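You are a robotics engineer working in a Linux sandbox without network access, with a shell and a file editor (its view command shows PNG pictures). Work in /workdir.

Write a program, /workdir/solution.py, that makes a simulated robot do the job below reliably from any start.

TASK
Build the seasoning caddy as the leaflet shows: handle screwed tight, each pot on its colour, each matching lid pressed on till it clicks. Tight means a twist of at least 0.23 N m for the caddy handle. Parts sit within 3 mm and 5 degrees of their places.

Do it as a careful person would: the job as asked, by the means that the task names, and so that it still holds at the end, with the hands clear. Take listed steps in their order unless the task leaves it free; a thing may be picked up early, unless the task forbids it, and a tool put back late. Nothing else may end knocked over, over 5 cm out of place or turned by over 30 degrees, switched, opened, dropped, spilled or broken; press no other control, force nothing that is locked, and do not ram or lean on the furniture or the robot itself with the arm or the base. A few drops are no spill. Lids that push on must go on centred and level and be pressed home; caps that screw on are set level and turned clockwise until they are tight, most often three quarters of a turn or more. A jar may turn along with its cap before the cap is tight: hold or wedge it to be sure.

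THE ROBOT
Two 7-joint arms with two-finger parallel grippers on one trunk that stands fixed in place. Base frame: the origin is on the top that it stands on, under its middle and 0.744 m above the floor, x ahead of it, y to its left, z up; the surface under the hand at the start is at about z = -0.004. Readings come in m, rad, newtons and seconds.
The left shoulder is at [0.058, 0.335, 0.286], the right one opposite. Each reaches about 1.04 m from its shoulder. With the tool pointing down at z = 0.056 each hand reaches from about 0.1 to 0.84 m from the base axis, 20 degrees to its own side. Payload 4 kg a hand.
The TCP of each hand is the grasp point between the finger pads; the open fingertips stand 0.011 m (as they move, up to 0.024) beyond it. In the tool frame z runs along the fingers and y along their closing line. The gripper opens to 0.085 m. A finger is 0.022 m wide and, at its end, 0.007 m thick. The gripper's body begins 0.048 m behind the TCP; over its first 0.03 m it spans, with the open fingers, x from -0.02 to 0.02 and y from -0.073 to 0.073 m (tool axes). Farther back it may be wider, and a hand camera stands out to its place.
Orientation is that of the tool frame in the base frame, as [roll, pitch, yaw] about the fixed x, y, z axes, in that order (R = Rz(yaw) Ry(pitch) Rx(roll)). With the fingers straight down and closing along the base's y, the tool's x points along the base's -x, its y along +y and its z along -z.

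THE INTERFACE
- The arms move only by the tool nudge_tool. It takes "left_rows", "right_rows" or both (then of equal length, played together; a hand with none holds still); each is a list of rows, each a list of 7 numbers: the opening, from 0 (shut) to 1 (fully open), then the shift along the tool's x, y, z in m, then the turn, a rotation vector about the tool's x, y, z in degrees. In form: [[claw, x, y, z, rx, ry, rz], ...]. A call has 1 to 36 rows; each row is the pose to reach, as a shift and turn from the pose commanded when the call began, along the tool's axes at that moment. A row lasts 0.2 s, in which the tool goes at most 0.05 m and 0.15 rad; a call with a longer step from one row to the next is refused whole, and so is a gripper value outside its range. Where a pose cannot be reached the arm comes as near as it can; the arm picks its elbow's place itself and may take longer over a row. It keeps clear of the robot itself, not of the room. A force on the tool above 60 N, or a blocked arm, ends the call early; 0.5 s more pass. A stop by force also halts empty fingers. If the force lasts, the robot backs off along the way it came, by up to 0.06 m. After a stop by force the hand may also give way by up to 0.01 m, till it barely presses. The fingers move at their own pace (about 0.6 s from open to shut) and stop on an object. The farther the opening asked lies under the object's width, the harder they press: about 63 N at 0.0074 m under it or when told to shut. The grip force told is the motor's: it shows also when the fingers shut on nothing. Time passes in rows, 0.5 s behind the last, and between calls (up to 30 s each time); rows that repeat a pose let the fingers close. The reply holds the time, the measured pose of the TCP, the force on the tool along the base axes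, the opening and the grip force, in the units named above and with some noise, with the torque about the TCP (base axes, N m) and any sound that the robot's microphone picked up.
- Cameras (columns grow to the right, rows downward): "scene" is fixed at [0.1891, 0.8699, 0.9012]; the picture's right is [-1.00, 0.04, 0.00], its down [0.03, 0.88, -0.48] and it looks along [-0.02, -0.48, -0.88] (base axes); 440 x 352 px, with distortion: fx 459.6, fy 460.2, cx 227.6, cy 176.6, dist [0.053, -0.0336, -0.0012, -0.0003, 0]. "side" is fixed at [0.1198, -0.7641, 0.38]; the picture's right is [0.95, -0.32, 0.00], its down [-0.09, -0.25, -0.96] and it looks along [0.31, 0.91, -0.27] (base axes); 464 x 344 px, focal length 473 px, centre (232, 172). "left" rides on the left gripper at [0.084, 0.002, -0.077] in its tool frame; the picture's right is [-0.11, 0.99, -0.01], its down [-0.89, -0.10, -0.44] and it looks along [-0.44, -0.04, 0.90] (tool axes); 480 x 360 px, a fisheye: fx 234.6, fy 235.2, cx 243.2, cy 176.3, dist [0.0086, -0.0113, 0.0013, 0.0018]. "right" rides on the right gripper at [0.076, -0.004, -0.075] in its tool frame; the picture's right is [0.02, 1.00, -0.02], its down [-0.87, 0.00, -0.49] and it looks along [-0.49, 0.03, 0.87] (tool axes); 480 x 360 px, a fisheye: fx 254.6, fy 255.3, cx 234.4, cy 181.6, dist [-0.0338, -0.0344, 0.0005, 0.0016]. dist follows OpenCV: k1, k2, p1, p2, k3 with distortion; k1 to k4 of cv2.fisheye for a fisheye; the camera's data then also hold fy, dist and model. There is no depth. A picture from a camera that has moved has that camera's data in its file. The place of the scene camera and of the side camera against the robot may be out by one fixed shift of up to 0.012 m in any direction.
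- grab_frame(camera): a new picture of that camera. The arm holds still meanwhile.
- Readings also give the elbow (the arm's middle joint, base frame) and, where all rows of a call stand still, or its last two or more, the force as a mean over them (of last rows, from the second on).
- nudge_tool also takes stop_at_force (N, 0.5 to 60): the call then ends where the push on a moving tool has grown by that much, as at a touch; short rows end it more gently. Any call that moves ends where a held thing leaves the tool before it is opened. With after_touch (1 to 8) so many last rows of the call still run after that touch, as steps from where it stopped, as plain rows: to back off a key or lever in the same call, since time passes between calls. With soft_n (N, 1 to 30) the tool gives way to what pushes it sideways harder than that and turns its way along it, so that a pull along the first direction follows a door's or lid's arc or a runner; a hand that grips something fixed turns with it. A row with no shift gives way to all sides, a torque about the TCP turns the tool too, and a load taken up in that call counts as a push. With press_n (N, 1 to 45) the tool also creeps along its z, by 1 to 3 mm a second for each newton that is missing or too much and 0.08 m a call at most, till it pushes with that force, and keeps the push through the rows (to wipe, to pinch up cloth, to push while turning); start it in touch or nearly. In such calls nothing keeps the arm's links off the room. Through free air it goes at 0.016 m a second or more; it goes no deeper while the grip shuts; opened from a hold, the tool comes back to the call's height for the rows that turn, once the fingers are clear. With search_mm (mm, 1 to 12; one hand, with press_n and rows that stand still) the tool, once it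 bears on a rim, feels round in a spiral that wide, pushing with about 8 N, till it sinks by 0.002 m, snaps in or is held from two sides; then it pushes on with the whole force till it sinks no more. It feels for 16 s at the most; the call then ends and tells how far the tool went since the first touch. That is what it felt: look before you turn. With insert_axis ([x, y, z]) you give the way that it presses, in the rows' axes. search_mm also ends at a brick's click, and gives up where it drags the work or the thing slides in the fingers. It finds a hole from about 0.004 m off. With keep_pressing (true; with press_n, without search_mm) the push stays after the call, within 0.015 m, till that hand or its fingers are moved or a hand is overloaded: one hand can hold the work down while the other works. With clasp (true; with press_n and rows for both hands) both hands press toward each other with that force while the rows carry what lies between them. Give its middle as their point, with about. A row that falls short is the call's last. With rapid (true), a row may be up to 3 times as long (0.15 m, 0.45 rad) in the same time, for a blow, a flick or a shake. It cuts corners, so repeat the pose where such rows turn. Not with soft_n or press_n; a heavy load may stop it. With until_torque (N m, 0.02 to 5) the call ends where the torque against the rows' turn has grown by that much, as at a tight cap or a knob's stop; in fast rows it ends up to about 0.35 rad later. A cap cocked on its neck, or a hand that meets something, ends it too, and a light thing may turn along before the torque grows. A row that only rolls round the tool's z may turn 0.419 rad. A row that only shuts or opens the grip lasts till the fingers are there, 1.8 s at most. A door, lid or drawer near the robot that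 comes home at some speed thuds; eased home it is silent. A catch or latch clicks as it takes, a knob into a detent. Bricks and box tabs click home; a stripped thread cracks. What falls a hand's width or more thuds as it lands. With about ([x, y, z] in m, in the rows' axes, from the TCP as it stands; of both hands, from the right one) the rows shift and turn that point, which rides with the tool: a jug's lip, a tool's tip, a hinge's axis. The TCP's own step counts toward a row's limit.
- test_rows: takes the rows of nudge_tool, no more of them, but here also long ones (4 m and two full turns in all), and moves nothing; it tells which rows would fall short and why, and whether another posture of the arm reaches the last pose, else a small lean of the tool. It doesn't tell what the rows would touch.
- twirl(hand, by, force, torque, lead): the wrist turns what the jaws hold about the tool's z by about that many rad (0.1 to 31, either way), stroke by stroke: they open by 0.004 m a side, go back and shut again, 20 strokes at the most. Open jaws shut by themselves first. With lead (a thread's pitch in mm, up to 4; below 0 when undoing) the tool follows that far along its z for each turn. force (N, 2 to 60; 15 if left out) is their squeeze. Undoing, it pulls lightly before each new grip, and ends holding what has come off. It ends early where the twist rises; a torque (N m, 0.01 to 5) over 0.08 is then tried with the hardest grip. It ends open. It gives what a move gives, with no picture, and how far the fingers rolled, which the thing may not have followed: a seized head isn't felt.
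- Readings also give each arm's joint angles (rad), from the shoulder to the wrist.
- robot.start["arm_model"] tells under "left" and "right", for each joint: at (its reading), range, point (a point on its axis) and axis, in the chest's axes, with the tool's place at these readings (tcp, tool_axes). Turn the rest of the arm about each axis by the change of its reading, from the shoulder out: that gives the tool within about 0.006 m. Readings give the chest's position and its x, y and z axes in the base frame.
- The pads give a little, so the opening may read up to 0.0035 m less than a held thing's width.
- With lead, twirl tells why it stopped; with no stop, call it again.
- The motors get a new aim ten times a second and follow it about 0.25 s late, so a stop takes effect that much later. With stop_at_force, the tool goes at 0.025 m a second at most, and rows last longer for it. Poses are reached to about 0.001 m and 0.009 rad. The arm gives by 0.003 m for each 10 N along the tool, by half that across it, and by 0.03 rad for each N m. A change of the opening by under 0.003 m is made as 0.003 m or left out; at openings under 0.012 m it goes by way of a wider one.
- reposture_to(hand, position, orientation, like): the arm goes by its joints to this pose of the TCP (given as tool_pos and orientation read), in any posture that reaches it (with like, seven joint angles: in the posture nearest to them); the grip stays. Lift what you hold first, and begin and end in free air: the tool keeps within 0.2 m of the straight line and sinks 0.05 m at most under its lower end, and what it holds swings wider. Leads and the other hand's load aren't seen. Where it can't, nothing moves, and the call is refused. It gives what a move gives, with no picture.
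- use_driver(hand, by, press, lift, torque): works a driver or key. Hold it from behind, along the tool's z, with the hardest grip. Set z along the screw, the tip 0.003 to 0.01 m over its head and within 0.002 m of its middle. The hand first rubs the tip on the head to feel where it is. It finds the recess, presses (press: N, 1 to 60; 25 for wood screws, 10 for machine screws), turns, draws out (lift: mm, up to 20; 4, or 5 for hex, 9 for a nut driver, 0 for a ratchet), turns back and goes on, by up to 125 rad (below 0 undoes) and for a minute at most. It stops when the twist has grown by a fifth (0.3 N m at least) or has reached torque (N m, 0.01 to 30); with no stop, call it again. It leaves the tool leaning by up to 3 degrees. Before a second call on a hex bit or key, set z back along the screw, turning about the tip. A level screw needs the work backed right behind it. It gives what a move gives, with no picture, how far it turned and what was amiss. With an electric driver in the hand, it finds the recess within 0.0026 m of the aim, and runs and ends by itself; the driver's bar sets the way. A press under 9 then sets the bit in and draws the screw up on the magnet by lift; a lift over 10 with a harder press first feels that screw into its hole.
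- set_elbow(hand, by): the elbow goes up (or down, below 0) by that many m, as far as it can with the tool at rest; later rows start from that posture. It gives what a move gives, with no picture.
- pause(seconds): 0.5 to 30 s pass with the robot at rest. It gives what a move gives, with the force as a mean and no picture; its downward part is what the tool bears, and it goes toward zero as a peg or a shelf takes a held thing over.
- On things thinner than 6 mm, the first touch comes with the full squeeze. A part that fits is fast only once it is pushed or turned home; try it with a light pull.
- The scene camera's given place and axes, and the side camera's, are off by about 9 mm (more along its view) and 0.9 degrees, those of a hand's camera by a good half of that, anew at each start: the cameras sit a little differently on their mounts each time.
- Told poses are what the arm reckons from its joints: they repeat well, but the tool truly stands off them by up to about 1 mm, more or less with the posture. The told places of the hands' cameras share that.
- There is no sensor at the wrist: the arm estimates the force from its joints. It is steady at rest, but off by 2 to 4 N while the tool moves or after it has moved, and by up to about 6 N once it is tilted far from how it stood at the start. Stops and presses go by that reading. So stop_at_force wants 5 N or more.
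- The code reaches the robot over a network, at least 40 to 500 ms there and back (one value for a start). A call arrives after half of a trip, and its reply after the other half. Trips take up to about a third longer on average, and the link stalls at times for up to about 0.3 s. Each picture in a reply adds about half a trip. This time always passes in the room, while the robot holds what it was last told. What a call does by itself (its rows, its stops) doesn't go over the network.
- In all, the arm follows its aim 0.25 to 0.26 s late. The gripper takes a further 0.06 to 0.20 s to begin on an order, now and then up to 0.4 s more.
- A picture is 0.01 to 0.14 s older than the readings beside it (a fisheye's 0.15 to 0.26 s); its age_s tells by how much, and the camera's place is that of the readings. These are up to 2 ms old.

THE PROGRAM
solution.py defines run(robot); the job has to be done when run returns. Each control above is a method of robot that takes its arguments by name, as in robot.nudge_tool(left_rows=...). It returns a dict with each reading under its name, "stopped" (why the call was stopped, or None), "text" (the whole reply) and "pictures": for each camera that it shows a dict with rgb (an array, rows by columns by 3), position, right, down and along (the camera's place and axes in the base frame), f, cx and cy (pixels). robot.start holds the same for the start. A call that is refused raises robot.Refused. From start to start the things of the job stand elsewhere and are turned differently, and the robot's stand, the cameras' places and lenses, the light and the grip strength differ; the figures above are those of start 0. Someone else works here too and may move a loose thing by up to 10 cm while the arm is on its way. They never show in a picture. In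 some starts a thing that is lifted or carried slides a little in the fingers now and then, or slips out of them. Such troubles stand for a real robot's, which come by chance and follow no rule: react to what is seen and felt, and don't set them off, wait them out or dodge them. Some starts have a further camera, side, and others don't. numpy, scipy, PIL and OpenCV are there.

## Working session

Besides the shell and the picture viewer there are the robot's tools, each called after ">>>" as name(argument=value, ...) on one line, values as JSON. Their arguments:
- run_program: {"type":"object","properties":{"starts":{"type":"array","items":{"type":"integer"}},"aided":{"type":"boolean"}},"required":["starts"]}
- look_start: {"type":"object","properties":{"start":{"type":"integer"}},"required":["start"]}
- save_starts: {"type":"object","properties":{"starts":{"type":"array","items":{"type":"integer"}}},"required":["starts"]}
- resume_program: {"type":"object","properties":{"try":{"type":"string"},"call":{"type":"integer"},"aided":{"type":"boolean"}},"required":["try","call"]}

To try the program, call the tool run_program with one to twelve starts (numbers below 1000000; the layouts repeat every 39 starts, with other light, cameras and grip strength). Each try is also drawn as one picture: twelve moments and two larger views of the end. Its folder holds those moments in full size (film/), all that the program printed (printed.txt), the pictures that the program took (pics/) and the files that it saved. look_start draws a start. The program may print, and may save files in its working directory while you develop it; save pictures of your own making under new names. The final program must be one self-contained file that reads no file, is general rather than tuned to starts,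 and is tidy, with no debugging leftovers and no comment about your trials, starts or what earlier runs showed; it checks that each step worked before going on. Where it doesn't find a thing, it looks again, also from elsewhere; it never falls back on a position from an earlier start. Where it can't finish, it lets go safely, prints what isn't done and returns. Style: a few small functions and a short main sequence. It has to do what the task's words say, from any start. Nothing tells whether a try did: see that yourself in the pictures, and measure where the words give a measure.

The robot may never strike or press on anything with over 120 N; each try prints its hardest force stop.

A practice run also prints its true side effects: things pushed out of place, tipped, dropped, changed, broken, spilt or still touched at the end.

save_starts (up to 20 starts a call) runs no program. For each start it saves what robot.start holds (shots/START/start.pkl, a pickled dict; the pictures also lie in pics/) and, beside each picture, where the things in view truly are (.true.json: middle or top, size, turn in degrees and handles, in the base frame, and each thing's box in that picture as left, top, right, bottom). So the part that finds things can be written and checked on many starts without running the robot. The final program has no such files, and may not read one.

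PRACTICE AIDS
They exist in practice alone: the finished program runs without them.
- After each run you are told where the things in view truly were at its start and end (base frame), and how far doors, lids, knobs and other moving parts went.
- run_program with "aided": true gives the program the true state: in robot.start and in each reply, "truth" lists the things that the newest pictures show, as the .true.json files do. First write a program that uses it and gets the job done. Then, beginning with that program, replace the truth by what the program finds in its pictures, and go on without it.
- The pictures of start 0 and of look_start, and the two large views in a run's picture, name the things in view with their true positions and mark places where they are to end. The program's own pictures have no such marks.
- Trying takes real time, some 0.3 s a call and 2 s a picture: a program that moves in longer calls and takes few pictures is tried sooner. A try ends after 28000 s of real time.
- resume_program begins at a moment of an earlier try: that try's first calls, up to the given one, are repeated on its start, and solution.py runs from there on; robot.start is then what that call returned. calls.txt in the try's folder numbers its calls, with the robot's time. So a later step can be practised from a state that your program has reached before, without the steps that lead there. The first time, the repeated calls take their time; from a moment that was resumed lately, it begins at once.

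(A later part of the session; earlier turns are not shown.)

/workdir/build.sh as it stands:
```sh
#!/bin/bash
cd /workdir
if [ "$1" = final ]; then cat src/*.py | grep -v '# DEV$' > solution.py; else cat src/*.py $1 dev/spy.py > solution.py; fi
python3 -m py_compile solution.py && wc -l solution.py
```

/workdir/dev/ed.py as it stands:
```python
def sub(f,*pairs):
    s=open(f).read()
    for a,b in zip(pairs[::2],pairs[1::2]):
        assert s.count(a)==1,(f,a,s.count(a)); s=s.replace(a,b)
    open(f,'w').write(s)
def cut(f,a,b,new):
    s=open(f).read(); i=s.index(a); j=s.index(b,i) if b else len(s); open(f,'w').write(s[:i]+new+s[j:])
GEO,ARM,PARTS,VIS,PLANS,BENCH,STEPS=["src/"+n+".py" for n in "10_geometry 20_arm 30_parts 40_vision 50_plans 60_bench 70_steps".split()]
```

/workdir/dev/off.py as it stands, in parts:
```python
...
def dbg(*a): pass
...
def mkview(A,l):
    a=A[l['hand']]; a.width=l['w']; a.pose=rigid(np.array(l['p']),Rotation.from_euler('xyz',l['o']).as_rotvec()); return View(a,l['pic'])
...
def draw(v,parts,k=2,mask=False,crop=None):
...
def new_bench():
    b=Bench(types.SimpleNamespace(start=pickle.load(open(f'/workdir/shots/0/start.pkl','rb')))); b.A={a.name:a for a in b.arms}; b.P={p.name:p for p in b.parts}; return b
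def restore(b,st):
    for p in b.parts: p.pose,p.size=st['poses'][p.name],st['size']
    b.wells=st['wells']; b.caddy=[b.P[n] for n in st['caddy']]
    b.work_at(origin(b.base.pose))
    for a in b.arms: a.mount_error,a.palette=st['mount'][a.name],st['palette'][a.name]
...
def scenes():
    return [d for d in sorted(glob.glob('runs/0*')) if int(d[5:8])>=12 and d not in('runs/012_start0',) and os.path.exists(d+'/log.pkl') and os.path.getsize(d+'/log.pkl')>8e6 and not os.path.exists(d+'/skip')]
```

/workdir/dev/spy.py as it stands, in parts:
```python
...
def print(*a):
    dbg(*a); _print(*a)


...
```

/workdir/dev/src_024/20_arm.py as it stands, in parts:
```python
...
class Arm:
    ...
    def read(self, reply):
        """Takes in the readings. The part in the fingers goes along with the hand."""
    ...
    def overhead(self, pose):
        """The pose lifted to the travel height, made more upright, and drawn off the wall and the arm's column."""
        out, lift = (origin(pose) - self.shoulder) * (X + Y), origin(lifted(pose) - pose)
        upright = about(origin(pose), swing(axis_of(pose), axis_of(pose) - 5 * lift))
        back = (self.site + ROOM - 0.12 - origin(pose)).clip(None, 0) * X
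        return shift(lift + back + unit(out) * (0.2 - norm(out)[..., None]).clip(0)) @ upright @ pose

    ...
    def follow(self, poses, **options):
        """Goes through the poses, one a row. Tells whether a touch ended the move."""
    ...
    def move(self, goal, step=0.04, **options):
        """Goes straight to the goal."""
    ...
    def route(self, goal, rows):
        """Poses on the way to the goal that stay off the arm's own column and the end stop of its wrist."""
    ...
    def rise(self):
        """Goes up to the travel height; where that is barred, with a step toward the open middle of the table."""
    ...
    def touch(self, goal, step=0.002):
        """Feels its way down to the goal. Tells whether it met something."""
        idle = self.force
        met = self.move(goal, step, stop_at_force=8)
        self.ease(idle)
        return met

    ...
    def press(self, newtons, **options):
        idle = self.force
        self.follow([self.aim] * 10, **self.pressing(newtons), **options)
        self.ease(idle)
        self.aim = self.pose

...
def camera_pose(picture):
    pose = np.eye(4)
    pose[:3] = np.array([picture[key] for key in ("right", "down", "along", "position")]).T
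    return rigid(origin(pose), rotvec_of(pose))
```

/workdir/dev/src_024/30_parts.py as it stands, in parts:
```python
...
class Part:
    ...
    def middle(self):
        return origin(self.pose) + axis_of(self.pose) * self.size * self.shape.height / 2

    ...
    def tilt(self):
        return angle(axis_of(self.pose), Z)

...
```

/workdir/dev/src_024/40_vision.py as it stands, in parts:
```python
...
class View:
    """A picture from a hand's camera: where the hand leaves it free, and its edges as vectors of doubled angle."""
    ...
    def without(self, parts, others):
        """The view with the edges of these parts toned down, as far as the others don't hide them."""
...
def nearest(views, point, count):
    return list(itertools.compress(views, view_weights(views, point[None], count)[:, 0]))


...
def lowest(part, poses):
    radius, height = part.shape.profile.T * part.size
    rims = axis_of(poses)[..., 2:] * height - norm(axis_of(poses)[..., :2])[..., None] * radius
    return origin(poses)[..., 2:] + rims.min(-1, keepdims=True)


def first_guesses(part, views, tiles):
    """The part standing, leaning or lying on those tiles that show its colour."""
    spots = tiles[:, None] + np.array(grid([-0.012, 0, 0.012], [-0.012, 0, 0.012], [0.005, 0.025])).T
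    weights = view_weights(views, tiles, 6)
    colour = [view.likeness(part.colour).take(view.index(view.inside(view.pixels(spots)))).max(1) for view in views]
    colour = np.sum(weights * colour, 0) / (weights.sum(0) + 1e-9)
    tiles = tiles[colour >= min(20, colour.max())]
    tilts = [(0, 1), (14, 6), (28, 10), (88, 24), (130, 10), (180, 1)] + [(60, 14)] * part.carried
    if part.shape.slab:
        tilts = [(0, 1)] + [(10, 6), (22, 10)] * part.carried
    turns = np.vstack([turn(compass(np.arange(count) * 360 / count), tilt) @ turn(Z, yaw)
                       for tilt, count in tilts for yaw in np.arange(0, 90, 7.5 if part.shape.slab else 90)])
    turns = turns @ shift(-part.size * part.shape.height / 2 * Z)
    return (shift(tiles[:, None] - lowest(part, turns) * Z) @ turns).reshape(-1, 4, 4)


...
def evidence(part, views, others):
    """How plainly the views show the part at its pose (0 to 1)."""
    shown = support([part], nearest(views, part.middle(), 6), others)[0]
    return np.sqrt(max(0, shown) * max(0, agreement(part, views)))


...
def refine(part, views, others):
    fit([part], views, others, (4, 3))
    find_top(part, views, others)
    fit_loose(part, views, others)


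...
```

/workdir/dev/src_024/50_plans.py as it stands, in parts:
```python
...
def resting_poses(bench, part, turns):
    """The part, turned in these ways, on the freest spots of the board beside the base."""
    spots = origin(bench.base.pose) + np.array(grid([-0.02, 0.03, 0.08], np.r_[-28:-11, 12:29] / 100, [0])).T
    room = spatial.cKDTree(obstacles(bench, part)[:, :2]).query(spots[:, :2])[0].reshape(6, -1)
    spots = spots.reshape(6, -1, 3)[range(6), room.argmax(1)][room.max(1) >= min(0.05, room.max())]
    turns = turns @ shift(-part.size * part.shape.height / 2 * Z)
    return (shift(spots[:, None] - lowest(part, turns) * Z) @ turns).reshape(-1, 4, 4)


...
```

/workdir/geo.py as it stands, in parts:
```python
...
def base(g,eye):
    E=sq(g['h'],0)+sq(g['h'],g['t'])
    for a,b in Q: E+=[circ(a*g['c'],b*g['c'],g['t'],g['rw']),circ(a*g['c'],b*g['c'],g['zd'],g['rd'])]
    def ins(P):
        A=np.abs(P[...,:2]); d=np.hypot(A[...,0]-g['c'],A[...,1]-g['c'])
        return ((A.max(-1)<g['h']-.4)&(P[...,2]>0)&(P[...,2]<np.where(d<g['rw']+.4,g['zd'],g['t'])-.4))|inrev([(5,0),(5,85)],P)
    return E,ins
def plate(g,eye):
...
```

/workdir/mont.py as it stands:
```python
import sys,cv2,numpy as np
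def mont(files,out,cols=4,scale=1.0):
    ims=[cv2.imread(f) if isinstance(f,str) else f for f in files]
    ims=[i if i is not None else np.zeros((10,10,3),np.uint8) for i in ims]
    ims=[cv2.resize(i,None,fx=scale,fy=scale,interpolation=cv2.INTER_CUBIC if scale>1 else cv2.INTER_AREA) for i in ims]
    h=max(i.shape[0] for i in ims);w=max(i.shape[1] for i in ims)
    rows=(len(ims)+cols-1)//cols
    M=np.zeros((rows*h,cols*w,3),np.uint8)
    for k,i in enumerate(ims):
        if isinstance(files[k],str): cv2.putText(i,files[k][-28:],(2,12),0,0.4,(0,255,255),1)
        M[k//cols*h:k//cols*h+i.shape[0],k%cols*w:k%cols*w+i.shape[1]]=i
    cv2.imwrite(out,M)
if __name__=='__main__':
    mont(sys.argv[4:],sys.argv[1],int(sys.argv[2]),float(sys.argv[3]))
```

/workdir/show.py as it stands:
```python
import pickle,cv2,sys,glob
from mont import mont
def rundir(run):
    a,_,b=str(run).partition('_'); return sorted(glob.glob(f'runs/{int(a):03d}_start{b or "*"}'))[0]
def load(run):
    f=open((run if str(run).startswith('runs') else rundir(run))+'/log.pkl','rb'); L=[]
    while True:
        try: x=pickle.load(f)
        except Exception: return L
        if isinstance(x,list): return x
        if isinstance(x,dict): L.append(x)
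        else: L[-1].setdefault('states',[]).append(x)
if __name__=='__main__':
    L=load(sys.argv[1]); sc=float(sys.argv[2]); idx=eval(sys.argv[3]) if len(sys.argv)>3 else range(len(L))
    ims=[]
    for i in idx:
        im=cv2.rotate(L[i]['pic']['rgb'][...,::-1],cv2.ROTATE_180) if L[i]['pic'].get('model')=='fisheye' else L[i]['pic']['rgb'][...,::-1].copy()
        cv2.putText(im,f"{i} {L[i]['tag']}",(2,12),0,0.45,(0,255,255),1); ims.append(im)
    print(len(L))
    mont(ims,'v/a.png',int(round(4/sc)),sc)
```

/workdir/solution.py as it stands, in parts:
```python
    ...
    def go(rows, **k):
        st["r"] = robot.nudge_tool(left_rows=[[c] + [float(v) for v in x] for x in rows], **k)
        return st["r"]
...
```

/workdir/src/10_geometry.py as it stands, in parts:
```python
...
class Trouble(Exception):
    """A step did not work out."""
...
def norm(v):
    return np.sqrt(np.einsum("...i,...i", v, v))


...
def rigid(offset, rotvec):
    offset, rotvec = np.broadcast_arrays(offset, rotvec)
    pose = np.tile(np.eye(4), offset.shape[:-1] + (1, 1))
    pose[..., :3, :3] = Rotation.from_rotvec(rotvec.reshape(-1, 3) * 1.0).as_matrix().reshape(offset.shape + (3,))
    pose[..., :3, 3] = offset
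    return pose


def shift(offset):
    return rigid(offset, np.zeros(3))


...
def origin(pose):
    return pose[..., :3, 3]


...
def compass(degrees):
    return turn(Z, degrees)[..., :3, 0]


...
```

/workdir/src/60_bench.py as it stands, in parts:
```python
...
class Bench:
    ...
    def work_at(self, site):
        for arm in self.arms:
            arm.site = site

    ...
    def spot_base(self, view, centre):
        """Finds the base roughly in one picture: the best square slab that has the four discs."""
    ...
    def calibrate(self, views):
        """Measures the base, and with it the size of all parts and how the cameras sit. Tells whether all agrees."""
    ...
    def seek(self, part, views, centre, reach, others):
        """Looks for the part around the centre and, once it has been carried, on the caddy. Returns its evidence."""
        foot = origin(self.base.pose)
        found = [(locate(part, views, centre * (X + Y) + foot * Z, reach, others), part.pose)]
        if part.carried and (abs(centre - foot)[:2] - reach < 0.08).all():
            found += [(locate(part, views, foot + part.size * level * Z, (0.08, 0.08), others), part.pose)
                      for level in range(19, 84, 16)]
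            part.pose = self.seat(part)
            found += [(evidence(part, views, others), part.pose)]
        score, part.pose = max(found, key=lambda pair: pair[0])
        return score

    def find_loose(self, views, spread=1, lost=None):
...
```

```bash
cd /workdir && cat dev/off.py | head -60; grep -n -B1 -A16 "^def lower" src/*.py | cut -d- -f3- | cut -c1-130
```

```text
import sys,glob,pickle,time,types
sys.path.insert(0,'/workdir')
import os
os.environ['OPENBLAS_NUM_THREADS']='1'
from show import load,rundir
from mont import mont
for f in sorted(glob.glob('/workdir/src/*.py')): exec(compile(open(f).read(),f,'exec'))
cv2.setNumThreads(1)
def note(*a): pass
def dbg(*a): pass
np.set_printoptions(precision=2,suppress=True,linewidth=200)
def fake_arms(s=0):
    r=types.SimpleNamespace(start=pickle.load(open(f'/workdir/shots/{s%39}/start.pkl','rb')))
    A={n:Arm(r,n) for n in('left','right')}
    return A
def mkview(A,l):
    a=A[l['hand']]; a.width=l['w']; a.pose=rigid(np.array(l['p']),Rotation.from_euler('xyz',l['o']).as_rotvec()); return View(a,l['pic'])
def truths(L):
    T={}
    for l in L:
        for t in l['truth'] or []: T[t['name']]=t
    return T
def draw(v,parts,k=2,mask=False,crop=None):
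    im=v.picture['rgb'][...,::-1].copy()
    if mask: im[...,0][v.free==0]=120
    im=cv2.resize(im,None,fx=k,fy=k,interpolation=cv2.INTER_CUBIC)
    for p in parts:
        if p.pose is None: continue
        P=edge_offsets(p,v,parts,2)[0]
        for u in v.pixels(P)-BORDER: cv2.circle(im,tuple(((u+.5)*k*8-4).astype(int).tolist()),6,(255,255,0),-1,cv2.LINE_AA,3)
    if crop is not None:
        u=v.pixels(crop[0][None])[0]-BORDER; im=cv2.getRectSubPix(im,(crop[1]*k,crop[1]*k),(float(u[0]*k),float(u[1]*k)))
    return cv2.rotate(im,cv2.ROTATE_180)
def read_pal(base,VS):
    ring=circle(12,WELL_FLOOR*Z)[0]
    spots=np.array([w+ring for w in WELLS]+[circle(13,18*Z)[0][:len(ring)]])
    out={}
    for arm in {v.arm for v in VS}:
        use=nearest([v for v in VS if v.arm is arm],base.middle(),5)
        tints=np.median([v.tones.reshape(-1,3)[v.index(v.inside(v.pixels(placed(base.frame(),spots)))),1:] for v in use],(0,2))
        order=max(itertools.permutations(range(4)),key=lambda o:np.sum(tints[list(o)]*[[-1,0],[1,0],[0,-1],[0,0]]))
        arm.palette=dict(zip(COLOURS+('wood',),map(tuple,tints[list(order)+[4]])))
    return order
def all_parts(size):
    P=[Part('four hole plate',PLATE),Part('caddy handle',HANDLE)]+[Part(c+' pot lid',LID,c) for c in COLOURS]+[Part(c+' seasoning pot',POT,c) for c in COLOURS]+[Part('wooden spacer',SPACER)]
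    for p in P: p.size=size
    return P
def scene(d):
    L=pickle.load(open(d+'/log.pkl','rb')); A=fake_arms(); VS=[mkview(A,l) for l in L]; T=truths(L)
    base=Part('caddy base',BASE); base.pose,base.size,me=pickle.load(open('cal.pkl','rb'))[d]
    for n in A: A[n].mount_error=me[n]
    read_pal(base,VS); return A,VS,T,base
def true_name(part):
    return {"base": "caddy base", "spacer": "wooden spacer", "plate": "four hole plate", "handle": "caddy handle"}.get(
        part.name, part.name.replace(" pot", " seasoning pot").replace(" lid", " pot lid"))
def new_bench():
    b=Bench(types.SimpleNamespace(start=pickle.load(open(f'/workdir/shots/0/start.pkl','rb')))); b.A={a.name:a for a in b.arms}; b.P={p.name:p for p in b.parts}; return b
def restore(b,st):
    for p in b.parts: p.pose,p.size=st['poses'][p.name],st['size']
    b.wells=st['wells']; b.caddy=[b.P[n] for n in st['caddy']]

src/70_steps.py:92:def lower(arm, part, goal):
    """Lowers the part to its seat, feeling for the opening where it bears on a rim."""
    home = {HANDLE: 0.009, LID: 0.007}.get(part.shape, 0.003)
    for search in (4, 6, 8, 0):
        arm.touch(shift((origin(goal - part.pose)[2] - 0.006) * Z) @ arm.aim)
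        height = origin(part.pose - goal)[2]
        dbg("LOWER", (origin(part.pose - goal) * 1e3).round(1))  # DEV
        on_rim = height > part.size * part.shape.entry - 0.005
        if height < home or part.shape is LID and part.clicked:
            return
        if search:
            arm.press(12, **{"search_mm": search} if on_rim or search == 6 else {})
    if on_rim or height > 0.02:
        raise Trouble("it does not go on")


def press_lid(arm, lid):
```

```bash
cd /workdir && sed -n 60,80p dev/off.py; cat > t29.py <<'E'
exec(open('dev/off.py').read())
import json
from PIL import Image
f=open('runs/026_start159/log.pkl','rb'); st=None
while True:
    try: x=pickle.load(f)
    except EOFError: break
    if isinstance(x,tuple) and x[0]=='refind' and x[1]=='plate': st=x[2]; break
    if isinstance(x,dict): globals()['ex_'+x['hand']]=x
b=new_bench(); restore(b,st)
for a in b.arms:
    a.mount_error=st['mount'][a.name]; a.palette=st['palette'][a.name]
    l=globals()['ex_'+a.name]; a.mount=inv(rigid(np.array(l['p']),Rotation.from_euler('xyz',l['o']).as_rotvec()))@camera_pose(l['pic'])
b.work_at(origin(b.base.pose))
def V(lo,hi):
    out=[]
    for n,f in sorted((int(os.path.basename(f).split('_')[0]),f) for f in glob.glob('runs/025_start159/pics/*.png')):
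        if lo<=n<=hi:
            pic=json.load(open(f[:-3]+'json')); pic['rgb']=np.array(Image.open(f).convert('RGB')); a=b.A[f[:-4].split('_')[-1]]
            a.width=0.085; a.pose=camera_pose(pic)@inv(a.mount); out.append(View(a,pic))
    return out
p=b.plate; p.carried=True; others=[o for o in b.parts if o is not p]
_loc=locate
def locate(part,views,centre,reach,others):
    s=_loc(part,views,centre,reach,others); print('   loc',centre[2].round(3),part.middle()*1e3,'tilt',part.tilt().round(1),round(s,2)); return s
vs=V(266,271); t=time.time()
print(b.seek(p,[v.without(others,others) for v in vs],np.array([0.37,0.59,0]),(0.125,0.125),others),time.time()-t)
refine(p,vs,others); print(p.middle()*1e3,p.tilt(),lowest(p,p.pose),evidence(p,vs,others))
ims=[draw(v,[p],1) for v in vs]
vs=V(311,414); t=time.time()
print(b.seek(p,[v.without(others,others) for v in vs],origin(b.base.pose),(0.28,0.52),others),time.time()-t)
vs=V(447,452); refine(p,vs,others); print(p.middle()*1e3,p.tilt(),evidence(p,[v.without(others,others) for v in vs],others))
ims+=[draw(v,[p],1) for v in vs]
cv2.imwrite('v/a.png',np.vstack([np.hstack(ims[:2]),np.hstack(ims[2:])]))
E
python3 t29.py
```

```text
    b.wells=st['wells']; b.caddy=[b.P[n] for n in st['caddy']]
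    b.work_at(origin(b.base.pose))
    for a in b.arms: a.mount_error,a.palette=st['mount'][a.name],st['palette'][a.name]
def survey_scene(d):
    "bench calibrated afresh from the first 17 pictures of a run"
    L=load(d)
    n=next((i+1 for i,l in enumerate(L) if 'states' in l),17); L=L[max(0,n-(17 if int(d[5:8])<16 else 25)):n]
    b=new_bench(); VS=[mkview(b.A,l) for l in L]; T=truths(L)
    b.spot_base(VS[0],np.array([.32,L[0]['p'][1],.012])); b.calibrate(VS[1:]); return b,VS[1:],T
def scenes():
    return [d for d in sorted(glob.glob('runs/0*')) if int(d[5:8])>=12 and d not in('runs/012_start0',) and os.path.exists(d+'/log.pkl') and os.path.getsize(d+'/log.pkl')>8e6 and not os.path.exists(d+'/skip')]
   loc 0.008 [362.97 577.02  20.3 ] tilt 23.7 0.37
0.36507037402845643 0.6674156188964844
[369.11 577.18  26.33] 22.566221727405956 [0.01] 0.34036901159003996
   loc 0.008 [381.74 595.05  31.48] tilt 19.7 0.35
   loc 0.027 [353.85 317.2   39.11] tilt 6.4 0.18
   loc 0.044 [345.97 320.95  40.51] tilt 0.6 0.31
   loc 0.06 [342.61 304.83  60.3 ] tilt 25.2 0.15
   loc 0.077 [336.48 310.73  75.48] tilt 10.6 0.12
   loc 0.093 [352.4  300.83  99.83] tilt 21.6 0.09
0.3451088915237404 10.696398973464966
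[381.74 595.05  31.48] 19.703324484925645 0.0
```

```bash
cd /workdir && python3 - <<'E'
exec(open('dev/ed.py').read())
sub(VIS,"[(10, 6), (22, 10)] * part.carried","[(10, 6), (22, 10), (34, 16)] * part.carried")
sub(BENCH,"""        score, part.pose = max(found, key=lambda pair: pair[0])
        return score
""","""        in_base = lambda pose: part.shape.slab and norm(origin(pose) - foot) < 0.8 * part.size * part.shape.seat
        score, part.pose = max(((score * (not in_base(pose)), pose) for score, pose in found), key=lambda pair: pair[0])
        return score
""")
sub(PLANS,"""    spots = spots.reshape(6, -1, 3)[range(6), room.argmax(1)][room.max(1) >= min(0.05, room.max())]
""","""    enough = min(0.11 if part.shape.slab else 0.05, room.max())
    spots = spots.reshape(6, -1, 3)[range(6), room.argmax(1)][room.max(1) >= enough]
""")
cut(STEPS,"def lower(arm, part, goal):","def press_lid",'''def sink(arm, part, goal):
    """Feels its way down, and again a little aside while the part catches on the rod. Returns the way that is left."""
    plumb = arm.aim
    for aside in 0.0012 * compass([0, 180, 60, 240, 120, 300, 0]):
        arm.touch(shift((origin(goal - part.pose)[2] - 0.006) * Z) @ arm.aim)
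        height = origin(part.pose - goal)[2]
        dbg("LOWER", (origin(part.pose - goal) * 1e3).round(1))  # DEV
        if part.shape not in (SPACER, PLATE) or not 0.008 < height < part.size * part.shape.entry - 0.005:
            break
        arm.move(shift(origin(plumb - arm.aim) * (X + Y) + aside + 0.003 * Z) @ arm.aim, 0.002)
    return height


def lower(arm, part, goal):
    """Lowers the part to its seat, feeling for the opening where it bears on a rim."""
    home = {HANDLE: 0.009, LID: 0.007}.get(part.shape, 0.003)
    for search in (4, 6, 8, 0):
        height = sink(arm, part, goal)
        on_rim = height > part.size * part.shape.entry - 0.005
        if height < home or part.shape is LID and part.clicked:
            return
        if search:
            arm.press(12, **{"search_mm": search} if on_rim or search == 6 else {})
    if on_rim or height > 0.02:
        raise Trouble("it does not go on")


''')
E
python3 t29.py
```

```text
   loc 0.008 [363.05 577.08  20.3 ] tilt 23.6 0.36
0.363335408749296 1.038585901260376
[369.16 577.24  26.51] 22.572339805933048 [0.01] 0.3429402494426671
   loc 0.008 [384.69 596.39  25.89] tilt 4.8 0.36
   loc 0.027 [352.69 316.33  38.52] tilt 4.9 0.19
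   loc 0.044 [346.08 321.03  40.56] tilt 0.6 0.31
   loc 0.06 [343.84 308.13  58.04] tilt 9.4 0.16
   loc 0.077 [342.08 308.38  74.7 ] tilt 10.2 0.14
   loc 0.093 [386.81 322.34 111.26] tilt 32.6 0.12
0.35931598540017023 17.923083782196045
[384.69 596.39  25.89] 4.830961093787659 0.0
```

View /workdir/v/a.png

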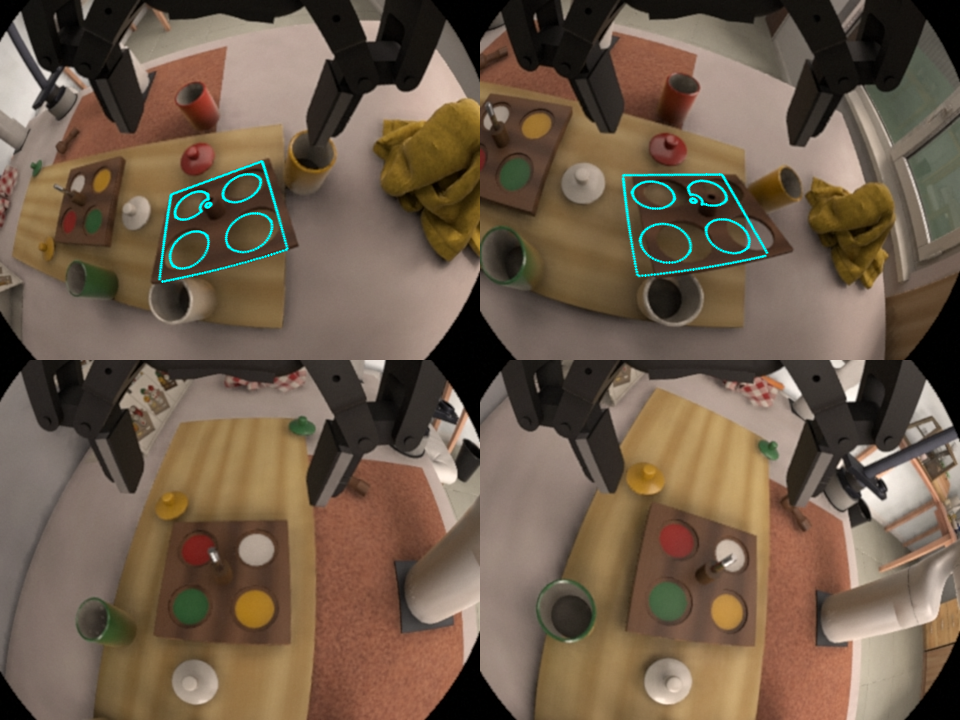

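```bash
cd /workdir && python3 - <<'E'
exec(open('dev/ed.py').read())
sub(VIS,"""    return origin(poses)[..., 2:] + rims.min(-1, keepdims=True)
""","""    if part.shape.slab:
        rims = -part.size * part.shape.slab[0] * abs(poses[..., 2:3, :2]).sum(-1)
    return origin(poses)[..., 2:] + rims.min(-1, keepdims=True)
""")
E
grep -n "lowest(" src/*.py | cut -c1-170; python3 t29.py
```

```text
src/40_vision.py:115:def lowest(part, poses):
src/40_vision.py:136:    return (shift(tiles[:, None] - lowest(part, turns) * Z) @ turns).reshape(-1, 4, 4)
src/40_vision.py:144:             for other in others if lowest(other, other.pose) > centre[2] - 0.015]
src/40_vision.py:149:        scores *= abs(lowest(part, poses) + offsets[:, 2] - centre[2] + 0.006) < 0.009
src/50_plans.py:59:    hand, ground = placed(tools, corners) - base, lowest(part, pose) - base[2]
src/50_plans.py:90:    return (shift(spots[:, None] - lowest(part, turns) * Z) @ turns).reshape(-1, 4, 4)
src/70_steps.py:129:    arm.touch(shift((level - 0.02 - lowest(arm.load, arm.load.pose)) * Z) @ arm.aim, 0.003)
   loc 0.008 [373.92 589.76  52.44] tilt 28.0 0.79
0.7922921774598449 1.116403341293335
[373.92 589.76  52.43] 27.99754459633482 [0.01] 0.811265647195222
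   loc 0.008 [374.75 590.42  53.15] tilt 27.9 0.83
   loc 0.027 [345.23 321.84  40.07] tilt 1.6 0.3
   loc 0.044 [345.97 320.95  40.52] tilt 0.6 0.31
   loc 0.06 [340.62 310.56  57.83] tilt 3.6 0.16
   loc 0.077 [344.62 305.71  78.14] tilt 1.4 0.12
   loc 0.093 [347.77 302.71  93.13] tilt 1.4 0.1
0.8346898874266727 18.00782060623169
[374.75 590.42  53.15] 27.946898042419225 0.0
```

View /workdir/v/a.png

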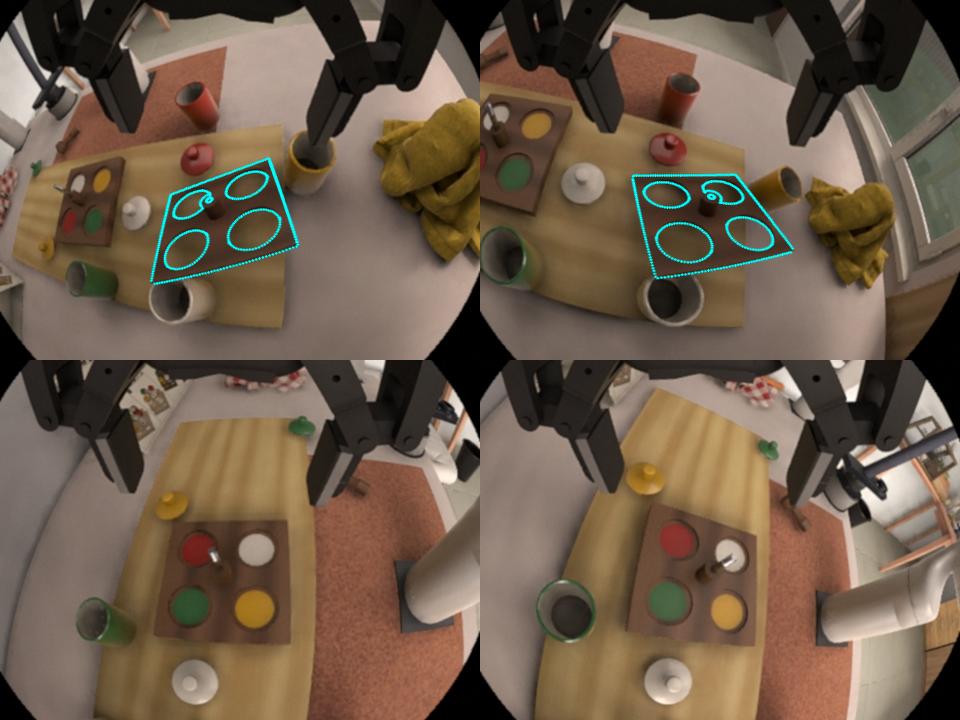

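```bash
cd /workdir && cat dev/clumsy.py; cat > t30.py <<'E'
exec(open('dev/off.py').read())
ds=[d for d in scenes() if int(d[5:8])>=22][int(sys.argv[1])::2]
for d in ds:
    txt=open(d+'/dbg.txt').read()
    m=re.search(r'calibrated base pic(\d+) \[(.*?)\]',txt); n=int(m[1]); B=np.array(m[2].split(),float)
    P=np.array(re.search(r'survey plate pic\d+ \[(.*?)\]',txt)[1].split(),float)
    L=load(d)[:n+1]
    if n!=24: print(d,'skip',n); continue
    b=new_bench(); VS=[mkview(b.A,l) for l in L]
    ok=b.spot_base(VS[0],np.array([.32,L[0]['p'][1],.012])) and b.calibrate(VS[1:])
    if not ok: print(d,'FAIL'); continue
    s=b.seek(b.plate,[v.without(b.caddy,b.caddy) for v in VS[1:]],origin(b.base.pose),(.28,.52),b.caddy)
    refine(b.plate,nearest(VS[1:],b.plate.middle(),6),b.caddy)
    print(d[5:],round(norm(b.base.middle()-B)*1e3,1),round(norm(b.plate.middle()-P)*1e3,1),round(s,2),end=' | ',flush=True)
E
(python3 t30.py 0 > v/r0.txt 2>&1 & python3 t30.py 1 > v/r1.txt 2>&1; wait); cat v/r0.txt v/r1.txt
```

```text
# ================================================================ development only: drop parts on purpose to practise recovery
_bring, _DROPPED = bring, set()


def bring(bench, part, plan):
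    rng = np.random.default_rng(int(part.size * 1e9) + len(part.name) * 7 + ord(part.name[0]))
    if part.name not in _DROPPED and rng.uniform() < (0.6 if part.colour == "wood" else 0.4):
        _DROPPED.add(part.name)
        arm = plan.arm
        arm.rise()
        pose = arm.route(arm.overhead(plan.goal), 10)[rng.integers(0, 11)]
        bench.go(arm, pose)
        if rng.uniform() < 0.12:
            raise Trouble("(put aside for practice)")
        dbg("DROP", part.name, origin(pose).round(3))
        if part.shape is not PLATE:
            wob = rng.normal(0, 1, 2); wob *= 7 / norm(wob)
            arm.robot.nudge_tool(**{arm.name + "_rows": [[arm.opening / FULL_OPENING + 0.2 * (i > 0), 0, 0, 0, *(wob * (i + 1)).tolist(), 0] for i in range(3)]})
            arm.robot.nudge_tool(**{arm.name + "_rows": [[arm.opening / FULL_OPENING, 0, 0, 0, *(-wob * (i + 1)).tolist(), 0] for i in range(3)]})
        else:
            arm.robot.nudge_tool(**{arm.name + "_rows": [[arm.opening / FULL_OPENING + 0.2, 0, 0, 0, 0, 0, 0]]})
        arm.follow([arm.aim])
    return _bring(bench, part, plan)
022_start100 0.1 0.1 0.95 | 022_start102 0.0 0.0 0.96 | 022_start104 0.0 0.1 0.95 | 022_start106 0.1 0.1 0.93 | 022_start98 0.1 0.1 0.95 | 023_start107 0.1 0.0 0.95 | 023_start109 0.1 0.0 0.93 | 023_start111 0.0 0.0 0.94 | 023_start113 0.0 0.1 0.89 | 023_start115 0.0 0.1 0.95 | 023_start98 0.0 0.0 0.95 | 024_start113 0.0 0.1 0.89 | 024_start138 0.1 0.1 0.95 | 024_start143 0.0 0.0 0.91 | 024_start150 0.0 0.1 0.93 | 026_start159 0.1 0.1 0.96 | 022_start101 0.0 0.1 0.91 | 022_start103 0.1 0.1 0.94 | 022_start105 0.0 0.0 0.98 | 022_start93 0.1 0.0 0.92 | 022_start99 0.0 0.1 0.95 | 023_start108 0.1 0.0 0.93 | 023_start110 0.1 0.1 0.97 | 023_start112 0.0 0.1 0.88 | 023_start114 0.0 0.0 0.98 |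 023_start116 0.0 0.0 0.89 | 024_start111 0.1 0.1 0.95 | 024_start125 0.1 0.0 0.9 | 024_start141 0.0 0.0 0.94 | 024_start148 0.1 0.0 0.94 | 024_start151 0.0 0.1 0.91 | 
```

```bash
cd /workdir && cat > dev/drill.py <<'E'


# ================================================================ development only: rare branches
_bring, _N, _check, _recheck = bring, collections.Counter(), check_seat, recheck


def bring(bench, part, plan):
    rng = np.random.default_rng(int(part.size * 1e9))
    _N[part.name] += 1
    if part.shape is PLATE and _N[part.name] <= 2:
        arm = plan.arm
        arm.rise()
        pose = arm.route(arm.overhead(plan.goal), 10)[rng.integers(4, 11)]
        bench.go(arm, pose)
        if _N[part.name] == 1:
            raise Trouble("(put aside for practice)")
        print("DROP", part.name, origin(pose).round(3))
        arm.robot.nudge_tool(**{arm.name + "_rows": [[arm.opening / FULL_OPENING + 0.2, 0, 0, 0, 0, 0, 0]]})
        arm.follow([arm.aim])
    return _bring(bench, part, plan)


def recheck(bench, pot):
    _N["re" + pot.name] += 1
    if pot.colour == COLOURS[int(pot.size * 1e9) % 4] and _N["re" + pot.name] == 1:
        bench.caddy.remove(pot)
        raise Trouble("(put in again for practice)")
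    return _recheck(bench, pot)
E
./build.sh dev/drill.py
```

```text
1645 solution.py
```

>>> run_program(starts=[159,150,138,109,151,92])

```text
start 159: the program ran to its end; ended at 1964 s after 944 calls; force stops 0; side effects: none; picture: runs/031_start159/film.png
truly, at the start (base frame, m): caddy base middle [0.344, 0.323, 0.051], turned -87.0 degrees; wooden spacer middle [0.283, 0.147, 0.021], turned -101.0 degrees; four hole plate middle [0.407, 0.051, 0.02], turned -178.0 degrees; yellow seasoning pot middle [0.321, 0.692, 0.033], turned 27.0 degrees; white seasoning pot middle [0.475, 0.558, 0.039], turned -78.0 degrees; red seasoning pot middle [0.198, 0.537, 0.029], turned -172.0 degrees; green seasoning pot middle [0.478, 0.403, 0.039], turned -93.0 degrees; caddy handle middle [0.171, 0.145, 0.011], turned 60.0 degrees; yellow pot lid middle [0.445, 0.209, 0.022], turned 141.0 degrees; white pot lid middle [0.365, 0.447, 0.022], turned -177.0 degrees; red pot lid middle [0.285, 0.54, 0.022], turned -80.0 degrees; green pot lid middle [0.237, 0.016, 0.022], turned 165.0 degrees; caddy leaflet middle [0.631, -0.14, 0.126], turned -92.0 degrees; yellow t-shirt middle [0.344, 0.885, 0.028], its own corners (two of the hem, then the upper outer ends) [[0.348, 0.805, -0.002], [0.339, 0.878, -0.002], [0.442, 0.933, -0.002], [0.266, 0.83, -0.002]], the middle of its top edge [0.367, 0.968, 0.002], 21% lying open; bamboo board middle [0.368, 0.316, 0.002], turned -91.0 degrees; tea towel middle [0.326, -0.266, 0.017], its own corners [[0.361, -0.183, 0.007], [0.434, -0.312, 0.004], [0.303, -0.293, 0.045], [0.266, -0.16, -0.003]], 27% lying open
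truly, at the end (base frame, m): caddy base middle [0.348, 0.321, 0.051], turned -89.0 degrees; wooden spacer middle [0.348, 0.32, 0.039], turned -96.0 degrees; four hole plate middle [0.348, 0.32, 0.065], turned -179.0 degrees; yellow seasoning pot middle [0.311, 0.356, 0.054], turned -139.0 degrees; white seasoning pot middle [0.313, 0.283, 0.054], turned -67.0 degrees; red seasoning pot middle [0.386, 0.283, 0.054], turned 99.0 degrees; green seasoning pot middle [0.385, 0.359, 0.054], turned 39.0 degrees; caddy handle middle [0.348, 0.321, 0.116], turned -49.0 degrees; yellow pot lid middle [0.311, 0.356, 0.095], turned -179.0 degrees; white pot lid middle [0.313, 0.283, 0.095], turned -51.0 degrees; red pot lid middle [0.386, 0.283, 0.095], turned -68.0 degrees; green pot lid middle [0.385, 0.359, 0.095], turned -110.0 degrees; bamboo board middle [0.37, 0.316, 0.002], turned -91.0 degrees; tea towel middle [0.326, -0.266, 0.017], its own corners [[0.361, -0.183, 0.007], [0.434, -0.312, 0.004], [0.303, -0.293, 0.045], [0.266, -0.16, -0.003]], 27% lying open
The plate: (put aside for practice).
DROP plate [0.385 0.236 0.26 ]
The plate: it slipped out of the fingers.
The yellow pot: (put in again for practice).
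The caddy is built.
real 1850 cpu 90 MB 268

start 150: the program ran to its end; ended at 2554 s after 1229 calls; force stops 0; side effects: none; picture: runs/031_start150/film.png
truly, at the start (base frame, m): caddy base middle [0.246, -0.212, 0.054], turned -105.0 degrees; wooden spacer middle [0.128, -0.393, 0.013], turned -67.0 degrees; four hole plate middle [0.333, -0.5, 0.023], turned 87.0 degrees; yellow seasoning pot middle [0.26, 0.14, 0.032], turned -126.0 degrees; white seasoning pot middle [0.414, -0.014, 0.042], turned 64.0 degrees; red seasoning pot middle [0.208, 0.02, 0.042], turned -153.0 degrees; green seasoning pot middle [0.143, 0.139, 0.036], turned 91.0 degrees; caddy handle middle [0.082, -0.41, 0.014], turned -69.0 degrees; yellow pot lid middle [0.426, -0.148, 0.022], turned -44.0 degrees; white pot lid middle [0.12, 0.017, 0.015], turned 24.0 degrees; red pot lid middle [0.392, -0.275, 0.026], turned 75.0 degrees; green pot lid middle [0.164, -0.604, 0.015], turned -54.0 degrees; bamboo board middle [0.284, -0.229, 0.005], turned -91.0 degrees; yellow t-shirt middle [0.263, 0.339, 0.032], its own corners (two of the hem, then the upper outer ends) [[0.267, 0.26, 0.001], [0.259, 0.332, 0.001], [0.363, 0.387, 0.001], [0.186, 0.285, 0.001]], the middle of its top edge [0.287, 0.422, 0.005], 21% lying open
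truly, at the end (base frame, m): caddy base middle [0.246, -0.212, 0.054], turned -103.0 degrees; wooden spacer middle [0.246, -0.213, 0.042], turned -4.0 degrees; four hole plate middle [0.246, -0.212, 0.068], turned 77.0 degrees; yellow seasoning pot middle [0.219, -0.169, 0.057], turned 61.0 degrees; white seasoning pot middle [0.201, -0.241, 0.057], turned -162.0 degrees; red seasoning pot middle [0.274, -0.256, 0.057], turned 96.0 degrees; green seasoning pot middle [0.288, -0.185, 0.057], turned -179.0 degrees; caddy handle middle [0.246, -0.212, 0.118], turned 65.0 degrees; yellow pot lid middle [0.219, -0.169, 0.097], turned -84.0 degrees; white pot lid middle [0.201, -0.241, 0.097], turned 4.0 degrees; red pot lid middle [0.274, -0.256, 0.097], turned 23.0 degrees; green pot lid middle [0.288, -0.185, 0.097], turned 145.0 degrees; bamboo board middle [0.284, -0.231, 0.005], turned -91.0 degrees; yellow t-shirt middle [0.263, 0.339, 0.032], its own corners (two of the hem, then the upper outer ends) [[0.267, 0.26, 0.001], [0.259, 0.332, 0.001], [0.363, 0.387, 0.001], [0.186, 0.285, 0.001]], the middle of its top edge [0.287, 0.422, 0.005], 21% lying open; showcase leaflet middle [0.546, 0.739, 0.423], turned -91.0 degrees
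The spacer: it is not where it was.
The plate: (put aside for practice).
DROP plate [ 0.268 -0.253  0.26 ]
The plate: it slipped out of the fingers.
The red pot: (put in again for practice).
The caddy is built.
real 2455 cpu 259 MB 351

start 138: the program ran to its end; ended at 2237 s after 1049 calls; force stops 0; side effects: none; picture: runs/031_start138/film.png
truly, at the start (base frame, m): caddy base middle [0.319, -0.157, 0.041], turned -87.0 degrees; wooden spacer middle [0.206, -0.124, 0.003], turned 31.0 degrees; four hole plate middle [0.416, -0.433, 0.013], turned 170.0 degrees; red seasoning pot middle [0.198, 0.046, 0.024], turned 76.0 degrees; white seasoning pot middle [0.42, 0.155, 0.031], turned 163.0 degrees; yellow seasoning pot middle [0.404, 0.035, 0.031], turned 126.0 degrees; green seasoning pot middle [0.292, 0.19, 0.02], turned 27.0 degrees; caddy handle middle [0.199, -0.41, 0.004], turned -122.0 degrees; red pot lid middle [0.269, -0.481, 0.015], turned 28.0 degrees; white pot lid middle [0.403, -0.291, 0.015], turned -57.0 degrees; yellow pot lid middle [0.485, -0.041, 0.015], turned 3.0 degrees; green pot lid middle [0.339, 0.065, 0.015], turned -12.0 degrees; caddy leaflet middle [0.631, -0.59, 0.125], turned -86.0 degrees; bamboo board middle [0.363, -0.166, -0.004], turned -89.0 degrees; yellow t-shirt middle [0.322, 0.401, 0.022], its own corners (two of the hem, then the upper outer ends) [[0.329, 0.322, -0.008], [0.318, 0.394, -0.008], [0.42, 0.452, -0.009], [0.247, 0.345, -0.009]], the middle of its top edge [0.343, 0.485, -0.005], 21% lying open
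truly, at the end (base frame, m): caddy base middle [0.319, -0.159, 0.041], turned -87.0 degrees; wooden spacer middle [0.319, -0.159, 0.03], turned -155.0 degrees; four hole plate middle [0.319, -0.159, 0.054], turned -178.0 degrees; red seasoning pot middle [0.284, -0.127, 0.044], turned 78.0 degrees; white seasoning pot middle [0.287, -0.195, 0.044], turned 0.0 degrees; yellow seasoning pot middle [0.354, -0.191, 0.044], turned 78.0 degrees; green seasoning pot middle [0.353, -0.122, 0.044], turned 121.0 degrees; caddy handle middle [0.319, -0.159, 0.101], turned 47.0 degrees; red pot lid middle [0.284, -0.127, 0.081], turned 103.0 degrees; white pot lid middle [0.287, -0.195, 0.081], turned 133.0 degrees; yellow pot lid middle [0.354, -0.191, 0.081], turned -71.0 degrees; green pot lid middle [0.353, -0.122, 0.081], turned 24.0 degrees; bamboo board middle [0.363, -0.168, -0.004], turned -89.0 degrees; yellow t-shirt middle [0.322, 0.401, 0.022], its own corners (two of the hem, then the upper outer ends) [[0.329, 0.322, -0.008], [0.318, 0.394, -0.008], [0.42, 0.452, -0.009], [0.247, 0.345, -0.009]], the middle of its top edge [0.343, 0.485, -0.005], 21% lying open
The plate: (put aside for practice).
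DROP plate [ 0.359 -0.287  0.26 ]
The plate: it slipped out of the fingers.
The green pot: (put in again for practice).
The caddy is built.
real 2079 cpu 135 MB 262

start 109: the program ran to its end; ended at 2825 s after 1194 calls; force stops 0; side effects: none; picture: runs/031_start109/film.png
truly, at the start (base frame, m): caddy base middle [0.321, 0.129, 0.042], turned -95.0 degrees; wooden spacer middle [0.225, -0.034, 0.001], turned 89.0 degrees; four hole plate middle [0.422, -0.114, 0.013], turned 2.0 degrees; red seasoning pot middle [0.211, 0.019, 0.021], turned -164.0 degrees; white seasoning pot middle [0.451, 0.294, 0.032], turned -102.0 degrees; yellow seasoning pot middle [0.41, 0.408, 0.032], turned 38.0 degrees; green seasoning pot middle [0.443, 0.18, 0.032], turned -105.0 degrees; caddy handle middle [0.251, -0.117, 0.01], turned -180.0 degrees; red pot lid middle [0.474, 0.087, 0.016], turned -165.0 degrees; white pot lid middle [0.187, 0.249, 0.006], turned -17.0 degrees; yellow pot lid middle [0.293, -0.213, 0.016], turned 7.0 degrees; green pot lid middle [0.316, 0.345, 0.016], turned 129.0 degrees; bamboo board middle [0.36, 0.124, -0.003], turned -85.0 degrees; yellow t-shirt middle [0.283, 0.688, 0.023], its own corners (two of the hem, then the upper outer ends) [[0.295, 0.61, -0.007], [0.28, 0.681, -0.007], [0.377, 0.745, -0.007], [0.211, 0.627, -0.007]], the middle of its top edge [0.299, 0.773, -0.003], 21% lying open
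truly, at the end (base frame, m): caddy base middle [0.324, 0.122, 0.042], turned -94.0 degrees; wooden spacer middle [0.324, 0.122, 0.032], turned -124.0 degrees; four hole plate middle [0.324, 0.122, 0.056], turned -95.0 degrees; red seasoning pot middle [0.292, 0.159, 0.045], turned -133.0 degrees; white seasoning pot middle [0.288, 0.091, 0.045], turned -61.0 degrees; yellow seasoning pot middle [0.355, 0.086, 0.045], turned 178.0 degrees; green seasoning pot middle [0.362, 0.153, 0.045], turned -86.0 degrees; caddy handle middle [0.324, 0.122, 0.103], turned 2.0 degrees; red pot lid middle [0.292, 0.159, 0.083], turned -81.0 degrees; white pot lid middle [0.288, 0.091, 0.083], turned -166.0 degrees; yellow pot lid middle [0.355, 0.086, 0.083], turned -160.0 degrees; green pot lid middle [0.362, 0.153, 0.083], turned 164.0 degrees; bamboo board middle [0.363, 0.122, -0.003], turned -85.0 degrees; tea towel middle [0.372, -0.459, 0.012], its own corners [[0.399, -0.373, 0.002], [0.484, -0.495, -0.001], [0.352, -0.488, 0.04], [0.303, -0.359, -0.008]], 27% lying open
The spacer: it does not go on.
The plate: (put aside for practice).
DROP plate [0.354 0.054 0.26 ]
The plate: it slipped out of the fingers.
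The red pot: (put in again for practice).
The caddy is built.
real 2631 cpu 148 MB 260

start 151: the program ran to its end; ended at 2484 s after 1116 calls; force stops 0; side effects: none; picture: runs/031_start151/film.png
truly, at the start (base frame, m): caddy base middle [0.245, 0.048, 0.051], turned -94.0 degrees; wooden spacer middle [0.084, -0.174, 0.01], turned -97.0 degrees; four hole plate middle [0.261, -0.324, 0.018], turned 172.0 degrees; yellow seasoning pot middle [0.249, 0.402, 0.029], turned 85.0 degrees; white seasoning pot middle [0.393, 0.12, 0.039], turned -47.0 degrees; green seasoning pot middle [0.393, 0.274, 0.039], turned 114.0 degrees; red seasoning pot middle [0.118, 0.05, 0.029], turned 15.0 degrees; caddy handle middle [0.121, -0.054, 0.015], turned 134.0 degrees; yellow pot lid middle [0.131, -0.255, 0.022], turned -93.0 degrees; white pot lid middle [0.236, 0.295, 0.022], turned 13.0 degrees; green pot lid middle [0.225, 0.175, 0.022], turned -129.0 degrees; red pot lid middle [0.256, -0.167, 0.022], turned -18.0 degrees; yellow t-shirt middle [0.312, 0.593, 0.028], its own corners (two of the hem, then the upper outer ends) [[0.308, 0.514, -0.002], [0.307, 0.586, -0.002], [0.415, 0.631, -0.003], [0.229, 0.546, -0.003]], the middle of its top edge [0.343, 0.674, 0.001], 21% lying open; bamboo board middle [0.28, 0.025, 0.002], turned -96.0 degrees
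truly, at the end (base frame, m): caddy base middle [0.239, 0.057, 0.051], turned -97.0 degrees; four hole plate middle [0.239, 0.058, 0.065], turned 83.0 degrees; yellow seasoning pot middle [0.207, 0.098, 0.054], turned -146.0 degrees; white seasoning pot middle [0.199, 0.026, 0.054], turned -135.0 degrees; green seasoning pot middle [0.271, 0.017, 0.054], turned 32.0 degrees; red seasoning pot middle [0.279, 0.089, 0.054], turned 42.0 degrees; caddy handle middle [0.239, 0.057, 0.116], turned -103.0 degrees; yellow pot lid middle [0.207, 0.098, 0.095], turned 39.0 degrees; white pot lid middle [0.199, 0.026, 0.095], turned -97.0 degrees; green pot lid middle [0.271, 0.017, 0.095], turned -68.0 degrees; red pot lid middle [0.279, 0.089, 0.095], turned 48.0 degrees; bamboo board middle [0.281, 0.026, 0.002], turned -96.0 degrees; caddy leaflet middle [0.496, -0.407, 0.123], turned -93.0 degrees; tea towel middle [0.182, -0.55, 0.017], its own corners [[0.225, -0.472, 0.007], [0.286, -0.607, 0.004], [0.157, -0.575, 0.045], [0.133, -0.439, -0.003]], 27% lying open
The plate: it slipped out of the fingers.
DROP plate [0.272 0.126 0.26 ]
The plate: it slipped out of the fingers.
The white pot: (put in again for practice).
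The caddy is built.
real 2332 cpu 132 MB 280

start 92: the program ran to its end; ended at 2449 s after 1079 calls; force stops 0; side effects: none; picture: runs/031_start92/film.png
truly, at the start (base frame, m): caddy base middle [0.297, 0.329, 0.047], turned -78.0 degrees; wooden spacer middle [0.185, 0.239, 0.008], turned -104.0 degrees; four hole plate middle [0.36, 0.019, 0.018], turned -36.0 degrees; red seasoning pot middle [0.18, 0.488, 0.025], turned -48.0 degrees; white seasoning pot middle [0.303, 0.599, 0.036], turned 160.0 degrees; green seasoning pot middle [0.275, 0.686, 0.025], turned -132.0 degrees; yellow seasoning pot middle [0.175, 0.659, 0.025], turned -26.0 degrees; caddy handle middle [0.323, 0.209, 0.02], turned 20.0 degrees; red pot lid middle [0.209, -0.037, 0.01], turned 10.0 degrees; white pot lid middle [0.312, 0.456, 0.02], turned -83.0 degrees; green pot lid middle [0.454, 0.43, 0.02], turned 18.0 degrees; yellow pot lid middle [0.43, 0.498, 0.02], turned 3.0 degrees; caddy leaflet middle [0.618, -0.136, 0.133], turned -87.0 degrees; bamboo board middle [0.346, 0.318, 0.001], turned -88.0 degrees; tea towel middle [0.33, -0.265, 0.016], its own corners [[0.361, -0.181, 0.007], [0.44, -0.307, 0.003], [0.308, -0.293, 0.044], [0.266, -0.162, -0.003]], 27% lying open; yellow t-shirt middle [0.297, 0.885, 0.028], its own corners (two of the hem, then the upper outer ends) [[0.305, 0.806, -0.003], [0.293, 0.878, -0.003], [0.394, 0.937, -0.003], [0.222, 0.827, -0.003]], the middle of its top edge [0.317, 0.969, 0.001], 21% lying open
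truly, at the end (base frame, m): caddy base middle [0.296, 0.329, 0.047], turned -75.0 degrees; wooden spacer middle [0.296, 0.33, 0.036], turned -130.0 degrees; four hole plate middle [0.296, 0.329, 0.06], turned -75.0 degrees; red seasoning pot middle [0.254, 0.354, 0.049], turned -87.0 degrees; white seasoning pot middle [0.271, 0.288, 0.049], turned -163.0 degrees; green seasoning pot middle [0.338, 0.304, 0.049], turned -124.0 degrees; yellow seasoning pot middle [0.32, 0.37, 0.049], turned 72.0 degrees; caddy handle middle [0.296, 0.329, 0.106], turned 63.0 degrees; red pot lid middle [0.254, 0.354, 0.087], turned 68.0 degrees; white pot lid middle [0.271, 0.288, 0.087], turned 78.0 degrees; green pot lid middle [0.338, 0.304, 0.087], turned 20.0 degrees; yellow pot lid middle [0.32, 0.37, 0.087], turned 156.0 degrees; bamboo board middle [0.347, 0.318, 0.001], turned -88.0 degrees; tea towel middle [0.33, -0.265, 0.016], its own corners [[0.361, -0.181, 0.007], [0.44, -0.307, 0.003], [0.308, -0.293, 0.044], [0.266, -0.162, -0.003]], 27% lying open
The plate: (put aside for practice).
The plate: it has been moved.
DROP plate [0.367 0.224 0.26 ]
The plate: it slipped out of the fingers.
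The yellow pot: (put in again for practice).
The caddy is built.
real 2181 cpu 121 MB 310
```

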